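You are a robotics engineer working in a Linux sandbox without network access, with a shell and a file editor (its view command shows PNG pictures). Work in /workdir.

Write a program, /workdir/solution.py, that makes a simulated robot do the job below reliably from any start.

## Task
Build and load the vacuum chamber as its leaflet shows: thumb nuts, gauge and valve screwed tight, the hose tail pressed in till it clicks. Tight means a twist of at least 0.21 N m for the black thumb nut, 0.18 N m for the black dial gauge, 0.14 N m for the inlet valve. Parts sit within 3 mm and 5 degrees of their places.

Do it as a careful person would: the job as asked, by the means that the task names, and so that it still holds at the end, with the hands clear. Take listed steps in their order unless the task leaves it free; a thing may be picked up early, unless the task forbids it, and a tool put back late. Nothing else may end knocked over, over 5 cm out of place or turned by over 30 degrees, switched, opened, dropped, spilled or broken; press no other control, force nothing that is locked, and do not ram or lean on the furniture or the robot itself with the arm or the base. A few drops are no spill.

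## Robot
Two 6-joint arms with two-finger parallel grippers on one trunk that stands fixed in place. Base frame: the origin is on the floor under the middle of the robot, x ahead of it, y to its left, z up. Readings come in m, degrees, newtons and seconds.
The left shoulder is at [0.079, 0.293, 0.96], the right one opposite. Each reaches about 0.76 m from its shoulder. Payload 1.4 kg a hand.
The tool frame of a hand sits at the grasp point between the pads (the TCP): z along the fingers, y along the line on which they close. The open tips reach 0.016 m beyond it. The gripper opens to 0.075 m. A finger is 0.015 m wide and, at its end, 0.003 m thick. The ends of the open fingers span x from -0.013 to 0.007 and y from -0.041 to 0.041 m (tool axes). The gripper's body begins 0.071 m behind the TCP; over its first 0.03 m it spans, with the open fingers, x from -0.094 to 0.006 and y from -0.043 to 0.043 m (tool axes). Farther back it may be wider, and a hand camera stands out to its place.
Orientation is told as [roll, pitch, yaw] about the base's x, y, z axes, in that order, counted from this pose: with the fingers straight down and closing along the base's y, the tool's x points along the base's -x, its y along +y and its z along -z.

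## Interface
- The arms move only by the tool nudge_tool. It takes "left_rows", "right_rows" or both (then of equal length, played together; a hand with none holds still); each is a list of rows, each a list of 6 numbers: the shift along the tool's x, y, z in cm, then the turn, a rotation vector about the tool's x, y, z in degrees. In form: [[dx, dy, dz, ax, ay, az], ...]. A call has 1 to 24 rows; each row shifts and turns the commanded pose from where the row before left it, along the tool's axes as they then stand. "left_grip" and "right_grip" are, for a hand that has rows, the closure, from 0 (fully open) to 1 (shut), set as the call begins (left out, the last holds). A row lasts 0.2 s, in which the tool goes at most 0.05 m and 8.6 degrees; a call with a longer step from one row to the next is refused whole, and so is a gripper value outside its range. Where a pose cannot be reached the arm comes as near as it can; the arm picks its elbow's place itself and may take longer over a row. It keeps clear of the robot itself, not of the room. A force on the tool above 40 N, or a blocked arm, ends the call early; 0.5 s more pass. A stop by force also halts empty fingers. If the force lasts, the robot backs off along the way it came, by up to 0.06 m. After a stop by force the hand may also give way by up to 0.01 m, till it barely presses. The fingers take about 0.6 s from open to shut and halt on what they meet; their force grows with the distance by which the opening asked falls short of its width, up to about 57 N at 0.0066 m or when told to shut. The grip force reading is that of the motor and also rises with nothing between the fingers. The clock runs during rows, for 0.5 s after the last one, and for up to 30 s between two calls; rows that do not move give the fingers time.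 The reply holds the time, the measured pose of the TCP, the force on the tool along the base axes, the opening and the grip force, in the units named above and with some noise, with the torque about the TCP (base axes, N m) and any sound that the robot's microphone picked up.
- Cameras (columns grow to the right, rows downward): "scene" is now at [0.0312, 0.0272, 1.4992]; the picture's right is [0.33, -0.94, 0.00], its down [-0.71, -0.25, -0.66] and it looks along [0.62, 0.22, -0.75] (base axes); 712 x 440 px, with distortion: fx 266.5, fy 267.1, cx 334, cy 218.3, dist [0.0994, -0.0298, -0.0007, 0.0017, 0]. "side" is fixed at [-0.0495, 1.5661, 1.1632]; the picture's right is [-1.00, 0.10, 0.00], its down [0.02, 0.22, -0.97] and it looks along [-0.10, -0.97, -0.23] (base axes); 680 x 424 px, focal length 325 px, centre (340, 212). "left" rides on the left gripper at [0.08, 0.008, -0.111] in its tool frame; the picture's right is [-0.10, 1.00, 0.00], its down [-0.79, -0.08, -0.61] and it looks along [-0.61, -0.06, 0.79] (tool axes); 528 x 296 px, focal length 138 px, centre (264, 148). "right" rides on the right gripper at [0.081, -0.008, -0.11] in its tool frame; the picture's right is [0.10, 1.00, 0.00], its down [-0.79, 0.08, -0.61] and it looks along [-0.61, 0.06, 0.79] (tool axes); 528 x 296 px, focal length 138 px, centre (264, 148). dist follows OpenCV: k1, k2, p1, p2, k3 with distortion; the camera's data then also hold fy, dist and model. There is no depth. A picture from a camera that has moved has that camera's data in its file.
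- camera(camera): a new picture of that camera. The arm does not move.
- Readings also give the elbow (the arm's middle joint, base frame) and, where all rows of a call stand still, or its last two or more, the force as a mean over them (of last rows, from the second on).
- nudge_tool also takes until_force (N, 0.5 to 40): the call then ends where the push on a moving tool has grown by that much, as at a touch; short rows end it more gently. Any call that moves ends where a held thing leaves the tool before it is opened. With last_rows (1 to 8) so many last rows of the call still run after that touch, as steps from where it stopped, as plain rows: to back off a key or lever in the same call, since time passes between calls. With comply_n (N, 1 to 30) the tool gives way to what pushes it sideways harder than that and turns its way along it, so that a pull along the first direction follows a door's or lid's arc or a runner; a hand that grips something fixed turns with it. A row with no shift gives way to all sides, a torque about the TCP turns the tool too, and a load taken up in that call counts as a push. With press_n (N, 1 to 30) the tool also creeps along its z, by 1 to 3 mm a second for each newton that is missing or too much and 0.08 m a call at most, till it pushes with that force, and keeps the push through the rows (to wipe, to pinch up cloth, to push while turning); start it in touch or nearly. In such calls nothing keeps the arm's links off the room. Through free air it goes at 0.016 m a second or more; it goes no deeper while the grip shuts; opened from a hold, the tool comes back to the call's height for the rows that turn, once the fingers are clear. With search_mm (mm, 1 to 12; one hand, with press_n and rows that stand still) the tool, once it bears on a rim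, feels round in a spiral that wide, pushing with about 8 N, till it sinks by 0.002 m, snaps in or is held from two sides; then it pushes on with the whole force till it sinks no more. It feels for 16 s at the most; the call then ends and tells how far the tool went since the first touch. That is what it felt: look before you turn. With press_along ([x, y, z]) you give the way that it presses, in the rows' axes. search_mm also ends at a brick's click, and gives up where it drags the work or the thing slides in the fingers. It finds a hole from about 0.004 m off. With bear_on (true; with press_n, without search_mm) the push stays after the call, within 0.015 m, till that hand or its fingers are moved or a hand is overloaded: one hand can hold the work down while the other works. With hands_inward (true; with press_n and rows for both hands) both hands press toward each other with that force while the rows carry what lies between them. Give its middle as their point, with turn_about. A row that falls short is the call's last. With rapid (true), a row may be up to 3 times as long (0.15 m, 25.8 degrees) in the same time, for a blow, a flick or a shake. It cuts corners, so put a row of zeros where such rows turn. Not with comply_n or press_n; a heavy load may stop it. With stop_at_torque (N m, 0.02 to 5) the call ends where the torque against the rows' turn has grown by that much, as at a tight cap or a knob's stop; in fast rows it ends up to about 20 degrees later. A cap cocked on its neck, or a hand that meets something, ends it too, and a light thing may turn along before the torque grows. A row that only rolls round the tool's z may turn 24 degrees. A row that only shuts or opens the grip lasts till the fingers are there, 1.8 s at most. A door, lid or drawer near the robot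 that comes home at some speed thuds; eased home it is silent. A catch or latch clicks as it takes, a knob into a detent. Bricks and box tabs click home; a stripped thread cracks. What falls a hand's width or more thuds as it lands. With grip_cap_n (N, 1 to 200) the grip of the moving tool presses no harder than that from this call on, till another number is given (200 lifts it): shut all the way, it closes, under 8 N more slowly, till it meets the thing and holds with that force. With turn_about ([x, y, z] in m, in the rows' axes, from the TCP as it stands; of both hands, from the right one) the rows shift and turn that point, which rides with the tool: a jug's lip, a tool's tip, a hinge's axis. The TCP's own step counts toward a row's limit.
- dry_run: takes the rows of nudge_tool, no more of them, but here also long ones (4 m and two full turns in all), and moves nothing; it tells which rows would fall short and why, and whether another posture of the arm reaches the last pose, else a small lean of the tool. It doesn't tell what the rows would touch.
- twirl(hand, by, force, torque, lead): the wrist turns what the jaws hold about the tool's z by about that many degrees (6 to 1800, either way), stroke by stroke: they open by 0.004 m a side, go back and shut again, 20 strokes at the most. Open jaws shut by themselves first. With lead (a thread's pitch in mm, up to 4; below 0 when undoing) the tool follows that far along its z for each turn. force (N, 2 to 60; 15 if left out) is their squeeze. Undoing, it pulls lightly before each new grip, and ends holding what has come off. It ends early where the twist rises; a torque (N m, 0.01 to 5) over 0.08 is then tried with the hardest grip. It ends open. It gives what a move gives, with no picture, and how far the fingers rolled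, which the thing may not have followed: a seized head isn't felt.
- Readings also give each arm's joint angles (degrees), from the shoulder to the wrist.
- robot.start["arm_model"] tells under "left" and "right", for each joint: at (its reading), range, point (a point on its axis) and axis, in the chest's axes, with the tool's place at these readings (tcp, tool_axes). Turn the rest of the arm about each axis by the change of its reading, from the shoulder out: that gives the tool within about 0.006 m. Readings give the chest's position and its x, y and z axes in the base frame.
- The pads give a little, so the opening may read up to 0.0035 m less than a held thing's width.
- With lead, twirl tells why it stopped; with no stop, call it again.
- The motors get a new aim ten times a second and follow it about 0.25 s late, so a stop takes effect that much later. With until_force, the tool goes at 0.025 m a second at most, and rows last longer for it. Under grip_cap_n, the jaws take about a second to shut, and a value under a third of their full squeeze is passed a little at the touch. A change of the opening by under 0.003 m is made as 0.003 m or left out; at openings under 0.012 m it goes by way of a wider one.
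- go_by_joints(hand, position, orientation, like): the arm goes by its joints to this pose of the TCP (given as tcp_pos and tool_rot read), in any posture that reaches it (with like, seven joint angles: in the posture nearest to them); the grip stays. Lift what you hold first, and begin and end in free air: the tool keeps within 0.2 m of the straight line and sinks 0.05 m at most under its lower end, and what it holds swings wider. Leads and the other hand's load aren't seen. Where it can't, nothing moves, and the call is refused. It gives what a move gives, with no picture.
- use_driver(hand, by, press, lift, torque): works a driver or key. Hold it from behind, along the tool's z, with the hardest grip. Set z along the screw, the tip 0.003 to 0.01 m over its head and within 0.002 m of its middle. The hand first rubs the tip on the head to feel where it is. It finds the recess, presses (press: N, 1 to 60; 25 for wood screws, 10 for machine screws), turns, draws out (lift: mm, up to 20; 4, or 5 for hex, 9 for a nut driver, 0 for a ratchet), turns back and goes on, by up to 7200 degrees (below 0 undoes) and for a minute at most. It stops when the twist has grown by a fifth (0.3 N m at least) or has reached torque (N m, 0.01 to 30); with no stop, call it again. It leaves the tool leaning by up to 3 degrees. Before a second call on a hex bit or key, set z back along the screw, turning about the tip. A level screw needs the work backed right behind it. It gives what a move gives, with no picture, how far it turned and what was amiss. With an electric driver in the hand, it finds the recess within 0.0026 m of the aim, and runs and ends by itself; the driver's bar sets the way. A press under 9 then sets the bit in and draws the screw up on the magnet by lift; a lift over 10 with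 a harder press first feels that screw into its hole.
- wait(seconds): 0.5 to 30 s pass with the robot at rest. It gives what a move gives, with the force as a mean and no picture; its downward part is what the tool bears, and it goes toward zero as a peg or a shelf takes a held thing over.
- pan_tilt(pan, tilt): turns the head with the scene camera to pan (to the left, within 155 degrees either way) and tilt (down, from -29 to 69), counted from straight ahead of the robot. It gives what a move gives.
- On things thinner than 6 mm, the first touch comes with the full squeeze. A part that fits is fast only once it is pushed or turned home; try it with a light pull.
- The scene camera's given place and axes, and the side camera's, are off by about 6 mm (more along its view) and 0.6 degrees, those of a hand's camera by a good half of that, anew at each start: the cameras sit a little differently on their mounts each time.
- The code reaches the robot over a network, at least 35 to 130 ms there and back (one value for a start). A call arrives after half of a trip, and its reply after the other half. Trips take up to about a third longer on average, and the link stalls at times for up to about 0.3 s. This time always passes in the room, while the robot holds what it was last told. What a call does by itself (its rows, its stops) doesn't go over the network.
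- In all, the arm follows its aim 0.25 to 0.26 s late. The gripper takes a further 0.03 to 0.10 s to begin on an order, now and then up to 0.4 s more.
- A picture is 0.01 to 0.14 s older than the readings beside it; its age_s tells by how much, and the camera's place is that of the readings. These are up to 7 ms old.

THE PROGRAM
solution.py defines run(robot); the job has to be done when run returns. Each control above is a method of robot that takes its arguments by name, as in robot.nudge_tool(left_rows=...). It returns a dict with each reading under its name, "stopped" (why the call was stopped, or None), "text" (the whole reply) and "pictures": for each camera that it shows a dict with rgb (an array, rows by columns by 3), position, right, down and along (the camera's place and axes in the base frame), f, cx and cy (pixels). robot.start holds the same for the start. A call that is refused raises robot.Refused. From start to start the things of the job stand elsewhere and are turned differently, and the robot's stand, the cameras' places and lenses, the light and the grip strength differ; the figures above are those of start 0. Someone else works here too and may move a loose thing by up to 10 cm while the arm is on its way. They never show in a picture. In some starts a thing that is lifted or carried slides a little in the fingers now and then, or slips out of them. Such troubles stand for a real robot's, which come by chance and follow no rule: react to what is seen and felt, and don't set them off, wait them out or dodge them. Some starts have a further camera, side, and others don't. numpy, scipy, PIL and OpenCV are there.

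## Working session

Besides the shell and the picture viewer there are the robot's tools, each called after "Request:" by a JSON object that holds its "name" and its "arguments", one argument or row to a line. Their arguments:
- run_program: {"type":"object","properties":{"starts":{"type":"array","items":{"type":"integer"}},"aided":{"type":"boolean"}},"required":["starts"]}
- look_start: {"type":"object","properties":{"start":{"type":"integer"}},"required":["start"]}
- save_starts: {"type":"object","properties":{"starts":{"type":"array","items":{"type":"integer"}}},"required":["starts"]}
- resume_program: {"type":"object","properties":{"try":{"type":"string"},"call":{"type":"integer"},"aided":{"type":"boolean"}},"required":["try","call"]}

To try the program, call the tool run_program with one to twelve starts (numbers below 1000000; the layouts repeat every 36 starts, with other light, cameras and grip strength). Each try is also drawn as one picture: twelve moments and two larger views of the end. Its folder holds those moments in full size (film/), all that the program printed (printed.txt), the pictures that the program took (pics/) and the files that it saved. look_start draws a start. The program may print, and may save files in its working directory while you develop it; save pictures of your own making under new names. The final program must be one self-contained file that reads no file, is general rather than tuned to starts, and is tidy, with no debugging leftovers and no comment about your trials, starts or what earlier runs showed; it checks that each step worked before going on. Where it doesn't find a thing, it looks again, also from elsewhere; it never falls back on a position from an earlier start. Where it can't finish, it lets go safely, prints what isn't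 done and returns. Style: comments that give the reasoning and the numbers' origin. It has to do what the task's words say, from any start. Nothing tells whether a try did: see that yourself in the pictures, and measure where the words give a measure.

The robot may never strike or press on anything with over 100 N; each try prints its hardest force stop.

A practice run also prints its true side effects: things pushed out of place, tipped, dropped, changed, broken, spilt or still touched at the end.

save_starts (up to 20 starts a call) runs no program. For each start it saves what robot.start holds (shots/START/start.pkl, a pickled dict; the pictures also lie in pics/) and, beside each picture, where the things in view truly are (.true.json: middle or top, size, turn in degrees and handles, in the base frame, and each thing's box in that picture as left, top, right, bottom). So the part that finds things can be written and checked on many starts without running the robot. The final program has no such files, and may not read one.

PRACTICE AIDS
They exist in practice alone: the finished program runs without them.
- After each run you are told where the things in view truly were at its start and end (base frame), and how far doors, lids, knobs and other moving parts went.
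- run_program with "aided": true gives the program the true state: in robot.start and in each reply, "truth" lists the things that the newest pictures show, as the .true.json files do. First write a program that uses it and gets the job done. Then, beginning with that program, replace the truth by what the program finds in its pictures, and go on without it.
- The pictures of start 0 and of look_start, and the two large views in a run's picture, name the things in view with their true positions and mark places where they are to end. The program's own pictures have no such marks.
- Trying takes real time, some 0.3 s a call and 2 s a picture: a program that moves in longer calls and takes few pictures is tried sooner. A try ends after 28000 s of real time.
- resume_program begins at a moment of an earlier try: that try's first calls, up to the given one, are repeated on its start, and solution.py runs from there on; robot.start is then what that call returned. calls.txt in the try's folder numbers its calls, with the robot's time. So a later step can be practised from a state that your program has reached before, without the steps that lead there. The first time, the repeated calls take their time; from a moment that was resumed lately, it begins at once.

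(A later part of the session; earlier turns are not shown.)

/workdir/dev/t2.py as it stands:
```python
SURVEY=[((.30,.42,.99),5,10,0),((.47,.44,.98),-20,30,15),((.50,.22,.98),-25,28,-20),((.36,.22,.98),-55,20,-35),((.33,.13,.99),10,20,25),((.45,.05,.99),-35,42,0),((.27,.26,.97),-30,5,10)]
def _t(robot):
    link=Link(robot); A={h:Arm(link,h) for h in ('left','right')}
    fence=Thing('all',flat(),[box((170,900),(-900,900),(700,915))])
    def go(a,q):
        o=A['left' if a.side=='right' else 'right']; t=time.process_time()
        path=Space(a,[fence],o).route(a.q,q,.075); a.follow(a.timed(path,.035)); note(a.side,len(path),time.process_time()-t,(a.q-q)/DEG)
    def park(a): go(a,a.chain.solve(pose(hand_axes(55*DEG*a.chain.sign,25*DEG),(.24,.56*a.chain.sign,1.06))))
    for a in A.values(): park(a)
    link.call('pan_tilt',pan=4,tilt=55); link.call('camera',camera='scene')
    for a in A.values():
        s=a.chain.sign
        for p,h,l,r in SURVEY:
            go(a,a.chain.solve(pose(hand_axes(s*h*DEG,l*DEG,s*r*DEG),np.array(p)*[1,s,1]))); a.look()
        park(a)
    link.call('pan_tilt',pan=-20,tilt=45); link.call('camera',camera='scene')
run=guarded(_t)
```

```bash
cd /workdir && wc -l src/*.py && cat src/ib_seeking.py
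```

```text
   184 src/a_geometry.py
   164 src/b_shapes.py
   226 src/c_vision.py
   381 src/d_arm.py
   157 src/e_calibration.py
   182 src/f_parts.py
   149 src/g_finding.py
   148 src/h_planning.py
   247 src/i_cell.py
   217 src/ib_seeking.py
   139 src/j_grips.py
   394 src/k_handling.py
   246 src/l_arranging.py
   213 src/m_screwing.py
   227 src/n_job.py
  3274 total


# ---------------------------------------------------------------------------
# Finding a part again after it has fallen or has been moved. What differs from the first
# pictures, and has its colours, tells where to look; two close pictures tell how it lies.
# ---------------------------------------------------------------------------

HUES = {**{kind: paint[0][0] for kind, (_, paint) in PAINT.items()},
        **dict.fromkeys(("washer", "sinker", "lid"), "haze grey white"),
        "blank": "maple red", "ring": "blue grey", "nut": "black maple brass",
        "base": "blue grey white", "tube": "haze grey wood",
        "valve": "brass maple red grey", "gauge": "black white grey brass",
        "tail": "brass brass maple"}  # from afar, thin brass blurs to maple's colour
PROPPED = {"blank": (25, 50, 72), "tail": (70, 115)}  # further tilts at which a part may lie against something


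def hue_share(view, kind, pixels):
    view.shares = view.shares or colour_shares(view)
    return sample(sum(view.shares[name] for name in HUES[kind].split()), pixels) * view.usable(pixels)


def changes(view, before, places):
    """How surely the places look different in two pictures; a pixel's shift between them doesn't count."""
    now, then = sample(view.colour(), view.project(places)), before.project(places)
    low, high = (sample(spread(before.colour(), np.ones((3, 3))), then) for spread in (cv2.erode, cv2.dilate))
    differs = norm(np.maximum(np.maximum(low - now, now - high), 0) * [1, 2, 2])
    return np.where(before.usable(then), np.minimum(differs / 10, 1), 0.5)


def cheapest(places, costs, apart):
    """Costs and places, the cheapest first, no two nearer than `apart`."""
    costs = costs.copy()
    while costs.min() < np.inf:
        place = places[costs.argmin()]
        yield costs.min(), place
        costs[norm(places - place) < apart] = np.inf


def reach_to(arm, points):
    return norm(points[..., :2] - arm.chain.root[:2])


class Seeking(Cell):
    def nearer_arm(self, thing):
        return min(self.arms, key=lambda arm: reach_to(arm, thing.T[:3, 3]))

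    def on_floor(self, places, known):
        """The places brought to what a part would lie on there: the table, or a wide, flat thing."""
        places = places * [1, 1, 0] + TABLE * EZ
        for thing in known:
            if thing.kind in ("tray", "base", "lid", "battens", "stand"):
                plate = thing.body[0]
                over = plate.sideways(apply(inverse(thing.T), places)[..., :2]) < 0
                places[..., 2] = np.maximum(places[..., 2], over * (thing.T[2, 3] + plate.high))
        return places

    def lookouts(self):
        """Ever new pictures of the table: from the head, then from the hands."""
        yield self.look_over()
        behind = self.one("base").T[:3, 3] + 0.12 * EX  # what the chamber hides from the head
        for arm in self.arms:
            if self.watch(arm, behind + around(30, 0) * MM, pose(at=behind + EX), steep=True):
                yield self.look(arm)
        for turn_number in range(1, len(HEAD_TURNS)):
            yield self.look_over(turn_number)
        for arm, place in itertools.product(self.arms, SURVEY[::2]):
            with contextlib.suppress(Failed):
                self.go(arm, self.posture(arm, place), 0.035)
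                yield self.look(arm)

    def sightings(self, view, thing, lost_at):
        """The likeliest places of a lost part in a picture."""
        known, (low, high) = self.standing([thing]), WORKSPACE
        xs, ys = (np.arange(a, b, 3 * MM) for a, b in zip((self.front, low[1]), (high[0], self.left_end)))
        floor = self.on_floor(grid(xs, ys, 0).reshape(len(ys), len(xs), 3), known)
        places = floor + max(thing.size.min() / 2, 2 * MM) * EZ
        before = min(self.first_views, key=lambda first: norm(first.T[:3, 3] - view.T[:3, 3]))
        odds = changes(view, before, places) * hue_share(view, thing.kind, view.project(places))
        odds[odds > 0.1] *= unhidden(places[odds > 0.1], view.T[:3, 3], [(t.solids, t.T) for t in known] + view.hands)
        # A blot of the part's own size counts; a wider one is something else.
        width = thing.size.max() / 2.5 / (3 * MM)
        odds = (cv2.GaussianBlur(odds, (0, 0), width) - cv2.GaussianBlur(odds, (0, 0), 3 * width)).ravel()
        floor = floor.reshape(-1, 3)
        costs = np.where(odds > 0.03, -odds / (1 + (norm(floor - lost_at) / 0.2) ** 2), np.inf)
        found = list(itertools.islice(cheapest(floor, costs, 0.6 * thing.size.max() + 12 * MM), 3))
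        note("  sightings", [(round(cost, 2), np.round(place * 1000)) for cost, place in found])  #dev
        return [place for cost, place in found if cost < 0.4 * found[0][0]]

    def can_lie(self, thing, T, filling):
        """Whether a part, given by points that fill it, would rest on something at T, and not inside anything."""
        points, known = apply(T, filling), [t for t in self.standing([thing]) if t.kind != "unknown"]
        gaps = np.array([points[:, 2] - TABLE] + [t.distance(points, 10 * MM) for t in known])
        depths = -gaps[[True] + [bool(t.solids) for t in known]].min(0)
        sunk = (depths > 3 * MM).mean() > 0.25 or (T[2, 2] < -0.7 and depths.max() > 6 * MM)  # upright, it may be in a hole
        twins = [norm(apply(t.T, t.middle) - apply(T, t.middle)) for t in known if t.kind == thing.kind]
        return gaps.min() < 6 * MM and not sunk and min(twins, default=1) > np.median(thing.size) / 2

    def lying_guesses(self, view, thing, place):
        """For each way in which a part can lie, the four poses near a place that suit a picture's edges best."""
        others, guesses = self.hiding(thing), []
        for rest in thing.rests() + [turn(tilt * DEG * EY) for tilt in PROPPED.get(thing.kind, ())]:
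            slid = []
            for T in thing.laid_out(rest, place, 15 * DEG):
                outline = Outline(view, thing.solids, T, others)
                if len(outline.at) > 5:
                    shift, merit = outline.best_slide(T, 10 * MM + thing.size.max() / 3)
                    slid.append((merit, shifted(T, shift)))
            guesses += [T for _, T in sorted(slid, key=lambda guess: -guess[0])[:4]]
        return guesses

    def lying_fit(self, views, thing, place, last):
        """How a part lies near a place, if not as it did `last`: (how well that matches, its pose)."""
        def near(T, to=place, within=25 * MM + thing.size.max() / 2):
            return norm((apply(T, thing.middle) - to)[:2]) < within

        former, filling = [last, thing.taken_from[0]], self.random.uniform(*thing.bounds, (2000, 3))
        filling = filling[thing.distance(apply(thing.T, filling), MM) < 0]
        others = self.hiding(thing)

        def rated(T, propped):
            """Each edge found speaks for a pose and each missing one against; a propped pose needs more."""
            spread = level_spread(T, (6, 6, 6, 10, 10, 10) if propped else (5, 5, 1.5, 1, 1, 8))
            fit = Fit(views, thing.solids, T, spread, others, (7, 5, 3, 2, 1.5, 1.5)[not propped:])
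            outlines = [o for o in (Outline(view, thing.solids, fit.T, others) for view in views) if len(o.at)]
            if fit.seen < 0.3 or not outlines or not near(fit.T) or not self.can_lie(thing, fit.T, filling):
                return -np.inf, 0.0, T
            hue = np.hstack([hue_share(o.view, thing.kind, o.at + 1.5 * o.normals) for o in outlines]).mean()
            seen = sum(len(o.at) / o.whole for o in outlines) / len(views)
            match = fit.match / np.sqrt(thing.plainness) * min(hue / 0.4, 1) * min(seen / 0.4, 1)
            return (match - 0.3 - 0.1 * propped) * sum(o.weights.sum() for o in outlines), match, fit.T

        fits, foot = [(-np.inf, 0.0, last)], place
        for view, starts in ((views[0], list(filter(near, former))), (views[-1], [])):  # then round the best so far
            # The tray's outline is the same either way round.
            fits += [rated(T, propped) for T in starts + self.lying_guesses(view, thing, foot)
                     for propped in (False, True) if thing.kind != "tray" or T[:3, 0] @ last[:3, 0] > 0]
            _, match, T = max(fits, key=lambda fit: fit[0])
            foot = np.r_[apply(T, thing.middle)[:2], apply(T, thing.corners)[:, 2].min()] if match > 0.25 else place
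        leaders = []
        for _, match, T in sorted(fits, key=lambda fit: -fit[0]):
            leaders += [T] * bool(match > 0.25 and all(tilt_of(inverse(T) @ other) > 40 * DEG for other in leaders))
        if thing.kind == "tail":  # turned end for end about its collar, it looks much the same
            leaders = [U for T in leaders for U in (T, T @ pose(turn(np.pi * EX), thing.solids[0].high * EZ))]
        # A fit may suit only one picture, and be too near to that camera or too far.
        for T, view, step in itertools.product(leaders[:3], views, (-8, -4, 0, 4, 8)):
            fits.append(rated(shifted(T, step * MM * unit(apply(T, thing.middle) - view.T[:3, 3])), True))
        for attempt in range(27):  # shake the best three, ever less
            T = sorted(fits, key=lambda fit: -fit[0])[attempt % 3][2] @ pose(at=thing.middle)
            shake = self.random.normal(0, np.repeat([5 * MM, 16 * DEG], 3)) * (1 - attempt / 27)
            fits.append(rated(T @ nudged(shake) @ pose(at=-thing.middle), True))
        self.all_fits = fits  #dev
        _, match, T = max(fits, key=lambda fit: fit[0])
        if not any(near(T, apply(old, thing.middle), thing.size.max() / 2) for old in former):
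            # Edges that were there from the start belong to something else.
            before = Fit(nearest_views(self.first_views, T, 3)[1:], thing.solids, T, (3, 3, 2, 1, 1, 1), reaches=(2, 1.5))
            match -= max(before.match - 0.15, 0)
        return match, T

    def keep_off(self, thing, place, radius):
        """While a part is sought, the hands stay over the height that it may have near a place."""
        height = max(15 * MM, *(np.ptp(thing.corners @ rest[2]) for rest in thing.rests()))
        room = Round((thing.size.max() / 2 + radius) / MM, (-400, height / MM))
        self.things = self.things + [Thing("unknown", flat(*place), [room])]

    def inspect(self, thing, place, last):
        """The same, from two close pictures taken across each other."""
        points, views = place + around(thing.size.max() / 2 + 10 * MM, 10 * MM), []
        nearer = min(self.arms, key=lambda arm: reach_to(arm, place))
        if norm((apply(last, thing.middle) - place)[:2]) > MM or apply(last, thing.corners)[:, 2].min() > place[2] + 15 * MM:
            thing.T = thing.laid_out(np.eye(3), place)[0]
        self.keep_off(thing, place, 15 * MM)
        for arm in (nearer, nearer, self.other(nearer), self.other(nearer)):
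            if len(views) < 2:
                with contextlib.suppress(Failed):
                    self.park(self.other(arm))
                if self.watch(arm, points, views[0].T if views else pose(at=place + EX), steep=True, sought=thing):
                    views.append(self.look(arm))
        return self.lying_fit(views, thing, place, last) if views else (0.0, last)

    def best_find(self, thing):
        """The same for the best of the places where a part may have got to."""
        last, lost_at = thing.T, self.on_floor(apply(thing.T, thing.middle), self.standing([thing]))
        best, tried, known = (0.0, last), [], self.things
        for view, gone in itertools.product(self.first_views, known):
            if norm((gone.T - gone.first_T)[:3, 3]) > 20 * MM:  # the first pictures don't tell what it hid
                view.cover(apply(inverse(view.T) @ gone.first_T, gone.corners), 3)
        self.keep_off(thing, np.r_[lost_at[:2], TABLE], 0.1)
        self.things += [Thing("unknown", last, thing.body)] * (thing.fitted or thing.on_tray)
        sightings = (place for view in self.lookouts() for place in self.sightings(view, thing, lost_at))
        try:
            for place in itertools.chain([lost_at], sightings):
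                if all(norm(place - other) > 10 * MM for other in tried[1:]):
                    best = max(best, self.inspect(thing, place, last), key=lambda found: found[0])
                    tried.append(place)
                    note("  inspected", thing.kind, place * 1000, best[0], fmt(best[1]))  #dev
                    stayed = norm(apply(best[1], thing.middle) - apply(last, thing.middle)) < 3.5 * MM
                    if best[0] > (0.5 if stayed else 0.68 - 0.03 * len(tried)) or len(tried) > 9:
                        break
        finally:
            self.things, thing.T = known, last
        return best[0], thing.right_way_up(best[1])

    def locate(self, thing):
        """Search for a part. One that was built in counts as there unless it is plainly seen elsewhere."""
        last, (match, T) = thing.T, self.best_find(thing)
        shift = apply(T, thing.middle) - apply(last, thing.middle)
        least = (4 if thing.kind == "lid" else 7) * DEG  # off its stand, the lid leans on the boss under it
        tipped = tilt_of(inverse(T) @ last) > np.clip(6 * MM / thing.size.max(), least, 20 * DEG)
        as_before = abs(shift[2]) < 3.5 * MM and not tipped and not toppled(last)
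        seated, thing.sought = thing.on_tray or thing.fitted, True
        if match < (0.6 if seated else 0.45) or (seated and as_before and norm(shift) < 3.5 * MM):
            return
        thing.on_tray = thing.fitted = False
        if as_before:
            self.set_pose(thing, T)
        else:
            thing.T = T
```

```bash
cd /workdir && cat src/g_finding.py | head -150; cat /tmp/t2.py
```

```text
# ---------------------------------------------------------------------------
# Finding parts: colours tell roughly where one lies, its edges then tell exactly.
# Every camera is balanced so that the table's wood has one colour. The others are given
# against that, as logarithms: brightness, red over green, blue over the other two.
# ---------------------------------------------------------------------------

WOOD = np.array([135.0, 120.0, 82.0])
COLOURS = {  # mean and spread, measured on the parts
    "wood": ((-0.04, 0, 0), (0.18, 0.045, 0.06)),
    "pale": ((0.36, 0.03, -0.08), (0.12, 0.05, 0.08)),
    "haze": ((0.03, -0.11, 0.15), (0.18, 0.045, 0.06)),
    "grey": ((0.08, -0.17, 0.29), (0.22, 0.06, 0.08)),
    "white": ((0.6, -0.11, 0.3), (0.18, 0.06, 0.08)),
    "black": ((-1.0, -0.1, 0.27), (0.3, 0.12, 0.18)),
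    "blue": ((-0.27, -0.41, 0.84), (0.3, 0.16, 0.22)),
    "red": ((-0.3, 0.65, -0.39), (0.25, 0.22, 0.22)),
    "maple": ((-0.15, 0, -0.35), (0.35, 0.08, 0.18)),
    "brass": ((-0.65, 0.2, -1.05), (0.45, 0.1, 0.3)),
}


def around(radius, z, at=(0, 0), count=12):
    a = 2 * np.pi * np.arange(count) / count
    return np.column_stack([at[0] + radius * np.cos(a), at[1] + radius * np.sin(a), 0 * a + z])


def grid(xs, ys, z):
    return np.stack(np.meshgrid(xs, ys, z), -1).reshape(-1, 3).astype(float)


def beside(colours, x, y, z):
    """One group of points for each side of a rectangle."""
    return ([(colours, grid((-0.6 * x, 0, 0.6 * x), (side * y,), z)) for side in (1, -1)]
            + [(colours, grid((-x, x), (-0.3 * y, 0, 0.3 * y), z))])


# kind: (height of its foot over the table, [(colours, points in mm)]); a "-" before colours means "not".
# The first group is the same whichever way the part is turned.
PAINT = {
    "base": (0, [("blue", np.vstack([around(80, 12, count=18), around(62, 12)])), ("-blue", around(99, 6, count=18))]),
    "tray": (0, [("pale", around(20, 18)), ("pale", grid(np.arange(-130, 140, 33), (-18, 22), 18)),
                 ("-pale", np.vstack([grid(np.arange(-120, 140, 40), (-42,), 0), grid((-156, 162), (-10, 20), 9)])),
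                 ("-wood pale", np.vstack([around(7, 27, at, 6) for at in PEGS]))]),
    "lid": (12, [("grey", around(5, 6, count=4)),
                 ("grey", np.vstack([grid((-12, 0, 12), (30, 45), 6), grid((-40, -20, 0, 20, 40), (-33, -46), 6)])),
                 ("-grey white", np.vstack([around(12, 16, at, 6) for at in PORTS.values()])),
                 ("-grey", np.array([(0, -74, 6), (-62, 45, 6), (62, 45, 6), (-76, 0, 6), (76, 0, 6)])),
                 ("grey", np.array([(0.85 * x, 0.85 * y, 6) for x, y in RODS]))]),
    "red gasket": (0, [("red", around(54, 8, count=20)), ("-red", np.vstack([around(36, 5), around(72, 5)]))]),
    "black gasket": (12, [("black", around(54, 3, count=20)), ("-black", around(38, 3)), ("-black", around(70, 3))]),
    "cradle": (0, [("white grey", around(10, 20)), ("white grey", grid((-32, -16, 16, 32), (-11, 0, 11), 20)),
                   ("-white", grid(POCKETS, (0,), 20)), *beside("white", 36, 13, 20)[::2],
                   *beside("-white grey", 52, 30, 10)]),
    "sinker": (0, [("grey", around(11, 12)), ("grey", grid((-32, -18, 18, 32), (-9, 0, 9), 12)),
                   *beside("-grey white", 49, 26, 6)]),
    "tube": (0, [("haze grey", np.vstack([around(42, z) for z in (10, 55, 100)])),
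                 ("-haze grey", around(130, 55)), ("-haze grey", grid((0,), (-66, 66), (30, 55, 80)))]),
    "nut": (0, [("black", around(9, 13, count=8)), ("-black", around(26, 7)), ("wood haze", around(26, 7))]),
}


def wood_gains(views, table):
    """Gains that give the table its standard colour; most of these points show bare wood."""
    seen = [sample(view.rgb, pixels)[view.usable(pixels)] for view in views for pixels in [view.project(table)]]
    return WOOD / np.maximum(np.median(np.vstack(seen), 0), 10)


def colour_shares(view):
    """For each colour a picture of how surely a pixel has it."""
    r, g, b = np.log((cv2.GaussianBlur(view.rgb * view.gains, (0, 0), 0.6) + 3) / (WOOD + 3)).transpose(2, 0, 1)
    colour = np.dstack([(r + g + b) / 3, r - g, b - (r + g) / 2])
    odds = {name: np.exp(-0.5 * np.sum(((colour - mean) / spread) ** 2, -1))
            for name, (mean, spread) in COLOURS.items()}
    total = sum(odds.values()) + 0.003
    return {name: np.float32(odd / total) for name, odd in odds.items()}


def paint_score(view, paint, places, yaw):
    """How well the colours round each place suit the part: 0 to 1."""
    score = np.ones(len(places))
    for colours, points in paint:
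        live = np.flatnonzero(score > 0.15)
        pixels = view.project(places[live, None] + apply(flat(yaw=yaw), points * MM))
        usable = view.usable(pixels)
        u, v = np.moveaxis(np.round(pixels).astype(int) * usable[..., None], -1, 0)
        share = sum(view.shares[name][v, u] for name in colours.lstrip("-").split())
        share = 1 - share if colours[0] == "-" else share
        score[live] *= np.sum(share * usable, 1) / np.maximum(usable.sum(1), 0.6 * len(points))
    return score * (score > 0.15)


def candidates(view, kind, low, high, known, count):
    """The likeliest poses of a part on the table between two corners, best first, with their scores."""
    foot, paint = PAINT[kind]
    view.shares = view.shares or colour_shares(view)
    size, symmetry = max(norm(points[:, :2]).max() for _, points in paint) * MM, SHAPES[kind][1]
    step = np.clip(size / 15, 3 * MM, 6 * MM)
    places = grid(np.arange(low[0], high[0], step), np.arange(low[1], high[1], step), TABLE + foot * MM)
    places = places[paint_score(view, paint[:1], places, 0) > 0.3]
    for thing in known:
        places = places[thing.shadow_distance(places) > 8 * MM]
    yaws = np.arange(0, 2 * np.pi / symmetry, 1.5 * step / size) if symmetry and kind != "base" else [0.0]
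    scores = np.array([paint_score(view, paint, places, yaw) for yaw in yaws])
    best, found = scores.max(0), []
    while len(found) < count and best.any():
        k = best.argmax()
        found.append((flat(*places[k], yaws[scores[:, k].argmax()]), best[k]))
        best = np.where(norm(places - places[k]) < max(0.025, 0.3 * size), 0, best)
    return found


def search(views, kind, low, high, known, count=1):
    """Fits of up to `count` parts of a kind, sought by colour in the first view and checked by their edges in all.

    Even the tube matches by over 0.5, a chance place by 0.25 at the most.
    """
    sought, found = Thing(kind, np.eye(4)), []
    solids = joined(sought, tray_parts(sought) if kind == "tray" else [])
    others = [(thing.solids, thing.T) for thing in known]
    for T, score in candidates(views[0], kind, low, high, known, count + 12):
        if len(found) >= count and score < 0.8 * found[count - 1][0]:
            break
        # The base's colour is the same all round: only its rods and rails tell its turn.
        fits = [Fit(views[:1], solids, T @ flat(yaw=yaw * DEG), (8, 8, 0.5, 0.1, 0.1, 6), others, (4, 3, 2, 1.5))
                for yaw in (range(0, 360, 10) if kind == "base" else [0])]
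        fit = max((Fit(nearest_views(views, T), solids, fit.T, (8, 8, 5, 1, 1, 6), others, (6, 4, 3, 2, 1.5, 1.5))
                   for fit in fits), key=lambda fit: fit.match)
        note("  candidate", kind, fit.T[:3, 3] * 1000, score, fit.match)  #dev
        if fit.match > 0.37 and all(norm((fit.T - other.T)[:3, 3]) > 20 * MM for _, other in found):
            found = sorted(found + [(score * fit.match, fit)], key=lambda f: -f[0])
    return [fit for merit, fit in found[:count] if merit > 0.15 * PLAINNESS.get(kind, 1)]


def nearest_views(views, T, count=6):
    """The first view, and the nearest others that show a place."""
    showing = [view for view in views[1:] if view.usable(view.project(T[:3, 3] + 0.01 * EZ))]
    return views[:1] + sorted(showing, key=lambda view: norm(view.T[:3, 3] - T[:3, 3]))[:count]


def table_edges(view):
    """The x of the table's front edge and the y of its left end: where the wood's colour ends."""
    view.shares = view.shares or colour_shares(view)
    xs, ys = np.arange(0.1, 0.6, 4 * MM), np.arange(-0.3, 0.9, 4 * MM)
    pixels = view.project(grid(xs, ys, TABLE)).reshape(len(ys), len(xs), 2)
    wood = (sample(view.shares["wood"] + view.shares["pale"], pixels) > 0.7) & view.usable(pixels)
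    front = np.argmax(wood[ys < 0.35].mean(0) > 0.55)
    return xs[front], ys[np.flatnonzero(wood[:, front + 2:].mean(1) > 0.5)[-1]]
exec(open('/workdir/dev/sv.py').read())
run='045_start75'; _n=note; note=lambda *a:None; L,c0,V0,tr=stock(run); c=load_state(run,733); c.first_views=V0
def note(*a): print(str(a).replace('np.float64','').replace('array',''))
t=[t for t in c.all('nut') if not t.fitted][0]
for view, gone in itertools.product(c.first_views, c.things):
    if norm((gone.T - gone.first_T)[:3, 3]) > 20 * MM: view.cover(apply(inverse(view.T) @ gone.first_T, gone.corners), 3)
for n,s in cams(L):
    if 732<n<770: print(n,end=' '); c.sightings(view_at(L,c,n),t,t.T[:3,3])
```

```bash
cd /workdir && cat src/d_arm.py
```

```text
# ---------------------------------------------------------------------------
# One arm: its true pose, and moves that allow for its soft, sticky joints.
# A joint is a spring with dry friction: it trails its aim by a fixed angle while
# it slides and stands still inside that band. So the rows are worked out in joint
# space, with the aim led by that angle, and end with the aim in the band's middle.
# ---------------------------------------------------------------------------

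# These figures are fitted to aims and readings of moves through free air.
TRAIL = np.array([0.59, 0.66, 0.48, 1.04, 1.02, 0.77]) * DEG  # aim minus reading, sliding without load
TRAIL_GROWTH = np.array([0, 0.124, 0.109, 0.24, 0, 0]) * DEG  # per N m of load
SAG = np.array([0, 0.031, 0.042, 0.1, 0, 0]) * DEG  # per N m of the arm's own weight
DRAG = np.array([0.2, 0.2, 0.2, 1.0, 1.0, 1.0])  # viscous lag, in rows
STIFFNESS = np.array([80.0, 80, 80, 10, 10, 10])  # N m / rad
FLEX = np.array([0, 0, 0, 0.35, 0.6, 0.6]) * DEG  # bend past the encoder, per N m
WEIGHTS = {"tube": 2.07, "lid": 2.9, "sinker": 1.35, "gauge": 0.85, "valve": 1.1, "red gasket": 0.35}  # N
FULL_OPENING = 75 * MM
ROW_SHIFT, ROW_TURN, CALL_ROWS = 0.049, 8.4 * DEG, 24  # just inside the limits of nudge_tool
ROW_UNITS = np.repeat([0.01, DEG], 3)


class Link:
    """The robot's calls, keeping the newest readings and the sounds heard."""

    def __init__(self, robot):
        self.robot, self.readings, self.sounds = robot, dict(robot.start), ""

    def call(self, name, **arguments):
        try:
            reply = getattr(self.robot, name)(**arguments)
        except self.robot.Refused as refusal:
            raise Failed(f"{name} was refused: {refusal}") from None
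        self.readings.update(reply)
        self.sounds += str(reply.get("heard") or "")
        return reply

    def heard(self, *words):
        """Whether there was such a sound since this was last asked."""
        sounds, self.sounds = self.sounds, ""
        return any(word in sounds for word in words)


class Arm:
    def __init__(self, link, side):
        self.link, self.side, self.chain, self.as_read = link, side, Chain(side), Chain(side)
        self.offsets, self.flex = np.zeros(6), FLEX.copy()  # true minus read joint angles; see Calibration
        self.aim, self.astray = self.read(), True  # the joint angles aimed at; whether that is only a guess
        self.mount = inverse(self.chain.tool(self.aim)) @ View(link.readings["pictures"][side]).T
        self.left_over = np.eye(4)  # from the pose that the rows add up to, to that of the aim
        self.trail, self.slides = TRAIL.copy(), np.zeros(6)  # as this arm has it; from how many slides that is known
        self.kick = np.full((6, 2), 0.3 * DEG)  # how far past its band a pulse just frees a joint, each way
        self.closure, self.held, self.grasp = 0.0, None, None
        self.corrections = {}  # by kind of anchor: the last one that its camera needed
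        self.in_hand = self.as_taken = np.eye(4)  # the held part in the tool's axes: now, and when gripped

    def reading(self, name):
        return np.array(self.link.readings[f"{self.side}_{name}"])

    def read_tool(self):
        axes = Rotation.from_euler("xyz", self.reading("tool_rot"), degrees=True).as_matrix() @ FINGERS_DOWN
        return pose(axes, self.reading("tcp_pos"))

    def read(self):
        """The angles are read to 0.1 degrees and the TCP to 0.1 mm; together they give about 0.03."""
        q = self.reading("joint angles")[JOINTS] * DEG
        T, J, told = self.as_read.tool(q), self.as_read.jacobian(q), self.read_tool()
        miss = np.r_[np.zeros(6), 4 * (told - T)[:3, 3], turn_vector(told @ inverse(T))]
        return q + np.linalg.lstsq(np.vstack([np.eye(6), 4 * J[:3], J[3:]]), miss, rcond=None)[0]

    def error(self, q):
        return self.offsets + self.flex * self.chain.loads(q)

    @property
    def q(self):
        read = self.read()
        return read + self.error(read)

    @property
    def tool(self):
        return self.chain.tool(self.q)

    @property
    def opening(self):
        return float(self.reading("opening"))

    @property
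    def frame(self):
        return self.in_hand if self.held else np.eye(4)

    @property
    def part(self):
        return self.tool @ self.frame

    @property
    def holds(self):
        return self.held is not None and self.opening > max(1 * MM, self.grasp.width - 5 * MM)

    @property
    def at_ease(self):
        return np.abs(self.aim - self.neutral(self.read())).max() < 0.8 * DEG

    def room(self, q):
        """The least angle between true joint angles and the ends of their ranges; -1 if unreachable."""
        read = q - self.offsets
        room = np.minimum(read - LOWEST, HIGHEST - read)
        room[..., 2] -= 20 * DEG  # the elbow is straight at 14 degrees, and of no use near there
        return np.nan_to_num(room.min(-1), nan=-1.0)

    def send(self, aims, **options):
        """Play joint aims as rows, split where a step is too long."""
        aims = np.clip(np.vstack([self.aim, aims]), LOWEST + 0.2 * DEG, HIGHEST - 0.2 * DEG)
        aims[0], aims[:, 2] = self.aim, np.maximum(aims[:, 2], 17 * DEG)
        while True:
            poses = self.chain.tool(aims)
            steps = inverse(poses[:-1]) @ poses[1:]
            counts = np.maximum(norm(steps[:, :3, 3]) / ROW_SHIFT, norm(turn_vector(steps)) / ROW_TURN)
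            counts = np.ceil(counts / (3 if options.get("rapid") else 1))
            if counts.max() <= 1:
                break
            aims = np.vstack([aims[0]] + [np.linspace(a, b, max(int(n), 1) + 1)[1:]
                                          for a, b, n in zip(aims, aims[1:], counts)])
        rows = [self.row(step) for step in steps]
        for first in range(0, len(rows), CALL_ROWS):
            reply = self.link.call("nudge_tool", **{f"{self.side}_rows": rows[first:first + CALL_ROWS],
                                                    f"{self.side}_grip": self.closure}, **options)
            if reply["stopped"] or "out of reach" in reply["text"]:
                self.aim, self.astray = self.read(), True
                raise Failed(f"the {self.side} arm was stopped: {reply['stopped'] or 'out of reach'}")
        self.aim = aims[-1]

    def row(self, step):
        """The robot takes a row to two decimals; what that leaves over goes into the next one that moves."""
        if np.allclose(step, np.eye(4)):
            return [0.0] * 6
        step = self.left_over @ step
        row = np.round(np.r_[step[:3, 3], turn_vector(step)] / ROW_UNITS, 2)
        self.left_over = inverse(nudged(row * ROW_UNITS)) @ step
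        return row.tolist()

    def realign(self):
        """After a stop the robot aims at where the arm then stood, which is not read. An absolute move sets it anew."""
        if self.astray:
            self.aim, self.astray = self.read(), False
            self.left_over = inverse(self.read_tool()) @ self.as_read.tool(self.aim)
            self.link.call("go_by_joints", hand=self.side, position=self.reading("tcp_pos").tolist(),
                           orientation=self.reading("tool_rot").tolist(), like=self.reading("joint angles").tolist())

    def band(self, read):
        """Middle and half width of the band of aims in which each joint stands still at these readings."""
        own, load = self.chain.loads(read), np.zeros(6)
        if self.held:
            middle = apply(self.in_hand, self.held.corners.mean(0))
            load = -self.chain.jacobian(read, middle)[2] * WEIGHTS.get(self.held.kind, 0)
        return read - SAG * own - load / STIFFNESS, self.trail + TRAIL_GROWTH * np.abs(own + load)

    def neutral(self, read):
        return self.band(read)[0]

    def follow(self, path, push=None, at=(0, 0, 0), hold=2, wait=False, learn=True, **options):
        """Run along true joint angles, one a row.

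        `push` is a wrench (tool on work, at a point of the tool) to build up on the way and keep,
        or several, spread evenly over the rows. With `wait`, the fingers get to their opening first.
        """
        start = self.read()
        path = np.vstack([start, path - self.error(np.asarray(path))])
        still = np.abs(path - start).max(0) < 0.1 * DEG
        path[:, still] = start[still]
        steps = np.diff(path, axis=0)
        speed = np.vstack([0 * start, (steps[:-1] + steps[1:]) / 2, 0 * start])
        way = np.zeros_like(path)
        for k in range(len(steps)):
            moving = np.clip(steps[k] / (0.03 * DEG), -1, 1)
            way[k + 1] = np.where(np.abs(moving) < 1, np.clip(way[k] + moving, -1, 1), moving)
        way[0] = way[1]
        middles, widths = np.swapaxes([self.band(q) for q in path], 0, 1)
        aims = middles + widths * way + DRAG * speed
        aims = np.vstack([aims] + [aims[-1]] * hold)
        if push is not None:
            knots = np.array(push if np.ndim(push) == 2 else (np.zeros(6), push))
            rows = np.linspace(0, len(knots) - 1, len(aims))
            wrenches = np.column_stack([np.interp(rows, range(len(knots)), part) for part in knots.T])
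            reads = [*path, *[path[-1]] * hold]
            aims = aims + [w @ self.chain.jacobian(q, at) / STIFFNESS for q, w in zip(reads, wrenches)]
        else:
            aims = np.vstack([aims, middles[-1]])
        if wait:  # a first row that stands still lasts that long; the robot takes it only from an arm at ease
            aims = np.vstack([[self.aim] if self.at_ease else [self.neutral(start)] * 3, aims])
        self.send(aims, **options)
        if push is not None or self.astray or not learn:
            return
        end = self.read()
        slid = (np.sum(steps[-4:] * way[-1], 0) > 0.2 * DEG) & (np.abs(end - start) > 0.15 * DEG)
        slid &= np.abs(way[-1]) == 1
        # The mean of how far each joint fell short; more than half a degree is a touch, not friction.
        self.slides += slid
        self.trail += slid * way[-1] * np.clip(path[-1] - end, -0.5 * DEG, 0.5 * DEG) / (self.slides + 1.3)

    def timed(self, path, pace):
        """Rows along a joint path with a soft start and stop; `pace` is metres per row."""
        poses = self.chain.tool(path)
        steps = inverse(poses[:-1]) @ poses[1:]
        length = np.r_[0, np.cumsum(np.maximum(norm(steps[:, :3, 3]), 0.3 * norm(turn_vector(steps))) + 1e-9)]
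        count = int(length[-1] / pace) + 2
        speed = np.minimum(np.minimum(np.arange(count) + 1, count - np.arange(count)), 3.0)
        at = np.cumsum(speed) / speed.sum() * length[-1]
        return np.column_stack([np.interp(at, length, joint) for joint in path.T])

    def line(self, goal, start=None, count=12):
        """Joint angles along the straight way of the tool to a pose."""
        start = self.tool if start is None else start
        share = np.linspace(0, 1, count)[:, None]
        poses = np.tile(np.eye(4), (count, 1, 1))
        poses[:, :3, 3] = start[:3, 3] + share * (goal[:3, 3] - start[:3, 3])
        poses[:, :3, :3] = start[:3, :3] @ Rotation.from_rotvec(share * turn_vector(inverse(start) @ goal)).as_matrix()
        return self.chain.solve(poses)

    def move(self, goal, pace=0.008, **options):
        path = self.line(goal)
        if np.isnan(path).any() or self.room(path[-1]) < -0.5 * DEG:
            raise Failed(f"out of the {self.side} arm's reach")
        self.follow(self.timed(path, pace), **options)

    def rise(self, by):
        """Straight up, as far as the arm reaches. Far out the shoulder sticks hardest, so the height is checked."""
        goal = shifted(self.tool, by * EZ)
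        for extra in (0, 2 * MM, 6 * MM):
            path = self.line(shifted(goal, extra * EZ))
            path = path[np.cumprod(self.room(path) > min(0, self.room(path[0]) - DEG)) > 0]
            if len(path) > 1 and goal[2, 3] - self.tool[2, 3] > min(5 * MM, by / 3):
                self.follow(self.timed(path, max(0.008, by / 12)))

    def rest(self, rows=1):
        """Put the aim in the middle of the bands where the arm stands: it then presses on nothing."""
        self.send([self.neutral(self.read())] * rows)

    def bear(self, read, point, force):
        """Aim past the posture `read`, so that a point of the tool presses with this force."""
        aim = self.neutral(read) + force @ self.chain.jacobian(read, point)[:3] / STIFFNESS
        self.send(np.vstack([np.linspace(self.aim, aim, 5)[1:], aim, aim]))

    def set_opening(self, opening):
        """The fingers go there as the next move begins."""
        self.closure = float(np.clip(1 - opening / FULL_OPENING, 0, 1))

    def grip(self, opening, **options):
        self.set_opening(opening)
        self.send([self.aim] * 2, **options)

    # ----- fine moves of the held part's origin or, with an empty hand, of the TCP

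    def swung(self, q, height):
        """Joint angles with it brought to a height by the shoulder alone."""
        q, point = q.copy(), self.frame[:3, 3]
        for _ in range(3):
            q[1] += (height - apply(self.chain.tool(q), point)[2]) / self.chain.jacobian(q, point)[2, 1]
        return q

    def dip(self, height):
        """Send it toward a height by the shoulder alone: the other joints stay stuck, so the way is known.
        It presses with about 0.4 N for each millimetre it is kept from."""
        self.follow(self.timed(np.linspace(self.q, self.swung(self.q, height), 5), 0.005), learn=False)

    def swing_to(self, height):
        """The same through free air, till it is there. A short way takes a little more, to free the joint."""
        way = np.sign(height - self.part[2, 3])
        for extra in np.array([0, 0.7, 2, 4.5]) * MM:
            left = (height - self.part[2, 3]) * way
            if left < max((1.1 if way < 0 else 2) * MM, 0.6 * extra):
                return
            self.dip(height + way * extra)
            note("      sank", left * way * 1000, (self.part[2, 3] - height) * 1000, self.trail[1] / DEG)  #dev

    def landing(self, goal):
        """Where a dip to the height of `goal` would bring it."""
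        return self.chain.tool(self.swung(self.q, goal[2, 3])) @ self.frame

    def landing_miss(self, goal):
        """Shift (x, y) and yaw from there to the goal."""
        landed = self.landing(goal)
        return np.r_[goal[:2, 3] - landed[:2, 3], turn_vector(goal @ inverse(landed))[2]]

    def jog(self, miss, lever, least):
        """One small step by `miss`; yaw counts as much as it moves a point at `lever`.

        The big joints jump by millimetres when they break free. The wrist's joints, given
        one-row pulses, step by about 0.45 of what the pulse has over their breakaway.
        """
        before, size = self.read(), 3 if lever else 2
        J = self.chain.jacobian(self.q, self.frame[:3, 3])[[0, 1, 5]] * [[1], [1], [lever]]
        joints = max(([3, 4, 5][:size], [3, 0, 5][:size], [2, 4, 5][:size]),
                     key=lambda some: abs(np.linalg.det(J[:size, some])) * (4 if some[:2] == [3, 4] else 1))
        want, pulse, (middle, width) = np.zeros(6), np.zeros(6), self.band(before)
        want[joints] = np.linalg.solve(J[:size, joints], (miss * [1, 1, lever])[:size])
        joints = [j for j in joints if norm(J[:, j] * want[j]) > least]
        for j in joints:
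            pulse[j] = np.sign(want[j]) * (width[j] + self.kick[j, int(want[j] > 0)] + 2.0 * min(abs(want[j]), DEG))
        self.send([middle + pulse, middle + np.clip(want, -0.5 * DEG, 0.5 * DEG)])
        moved = self.read() - before
        for j in joints:
            short = min(abs(want[j]), DEG) - moved[j] * np.sign(want[j])
            stuck = abs(moved[j]) < 0.06 * DEG
            self.kick[j, int(want[j] > 0)] += np.clip(0.8 * short + 0.1 * DEG * stuck, -0.4 * DEG, 0.4 * DEG)
        self.kick = np.clip(self.kick, -0.7 * width[:, None], 1.5 * width[:, None])

    def trim(self, goal, within, lever=0.0, tries=6):
        """Bring the landing miss under `within`, and keep clear of the goal's height meanwhile."""
        for _ in range(tries):
            if norm(self.landing_miss(goal) * [1, 1, lever]) < within:
                return
            if (self.part - goal)[2, 3] < 2.5 * MM:  # the wrist lowers the tool as it steps inward
                self.swing_to(goal[2, 3] + 5 * MM)
            before = self.landing_miss(goal)  #dev
            self.jog(self.landing_miss(goal), lever, within / 2)
            note("      jogged", before * [1000, 1000, lever * 1000], self.landing_miss(goal) * [1000, 1000, lever * 1000])  #dev

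    def hover(self, goal, height, aside=1.0):
        """The tool's pose from which sinking by `height` brings it to `goal`.

        That way is slanted; it is cut short where it would begin more than `aside` off the upright.
        """
        q = self.chain.solve(goal @ inverse(self.frame))
        if self.room(q) < -0.5 * DEG:
            raise Failed(f"out of the {self.side} arm's reach")
        way = self.chain.jacobian(q, self.frame[:3, 3])[:3, 1]
        height = min(height, aside * abs(way[2]) / (norm(way[:2]) + 1e-6))
        return self.chain.tool(self.swung(q, goal[2, 3] + height))

    def look(self):
        view = View(self.link.call("camera", camera=self.side)["pictures"][self.side])
        view.arm, view.read, view.opening = self, self.read(), self.opening
        self.locate(view)
        for hull in hand_hulls(view.opening):
            view.cover(apply(inverse(self.mount), hull))
        return view

    def locate(self, view):
        view.tool = self.chain.tool(view.read + self.error(view.read))
        view.T = view.tool @ self.mount


# The finger in the tool's axes (mm), measured with both hands' cameras: at each z the
# x of its back edge and its thickness. Its front face is at x = 6, its pad is flat.
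FINGER = np.array([(14.5, -9.8, 1.9), (8, -15.8, 3.1), (0, -21.6, 4.6), (-10, -28.1, 6.2),
                   (-25, -37.2, 12.4), (-45, -50.9, 20.8), (-71, -94, 24)])
FINGER_FRONT, FINGER_END = 6.0, 15.4
PAD_THICKNESS = 0.9  # the fingers look that much farther out than the opening reads
DARK = (-1, 0, 0)


def finger_outline(opening):
    wires, pad = [], opening / MM / 2 + PAD_THICKNESS
    for side in (1, -1):
        if pad > 10:
            wires.append(Wire([(x, side * pad, z) for z, x, _ in FINGER[:6]], (0, side, 0), DARK))
        wires.append(Wire([(FINGER_FRONT, side * (pad + t), z) for z, _, t in FINGER[:6]], (0, -side, 0), DARK))
        wires.append(Wire([(FINGER_FRONT, side * (pad + y), FINGER_END) for y in (0.3, 1.5)], -EZ, DARK))
    return wires


def hand_hulls(opening):
    """Convex pieces of the hand that stand in its own camera's picture."""
    pad = opening / MM / 2 + PAD_THICKNESS
    hulls = [list(itertools.product((-94, 8), (-46, 46), (-71, -100))),
             list(itertools.product((-80, 20), (-36, 36), (-85, -135)))]
    for side, first in itertools.product((1, -1), range(len(FINGER) - 1)):
        hulls.append([(x, side * (pad + y), z + (z > 10)) for z, back, thick in FINGER[first:first + 2]
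                      for x, y in ((back, 0), (FINGER_FRONT, 0), (FINGER_FRONT, thick))])
    return [np.array(hull, float) * MM for hull in hulls]


def hand_solids(opening, sign):
    """The hand as it hides things from other cameras, in the tool's axes."""
    sideways, pad = pose(turn(-90 * DEG * EX)), opening / MM / 2 + PAD_THICKNESS
    solids = [box((-95, 9), (-45, 45), (-100, -70)), Round(33, (-220, -100), at=(-44, 0)),
              box((68, 106), (8 * sign - 22, 8 * sign + 22), (-138, -100)), box((0, 70), (-10, 18), (-128, -112))]
    for (z0, back0, _), (z1, back1, thick) in ((FINGER[0], FINGER[3]), (FINGER[3], FINGER[5]), (FINGER[5], FINGER[6])):
        corners = [(back0 - 1, -z0 - 1.5), (FINGER_FRONT + 1, -z0 - 1.5), (FINGER_FRONT + 1, -z1), (back1 - 1, -z1)]
        solids += [Prism(corners, y, frame=sideways) for y in ((pad, pad + thick), (-pad - thick, -pad))]
    return solids
```

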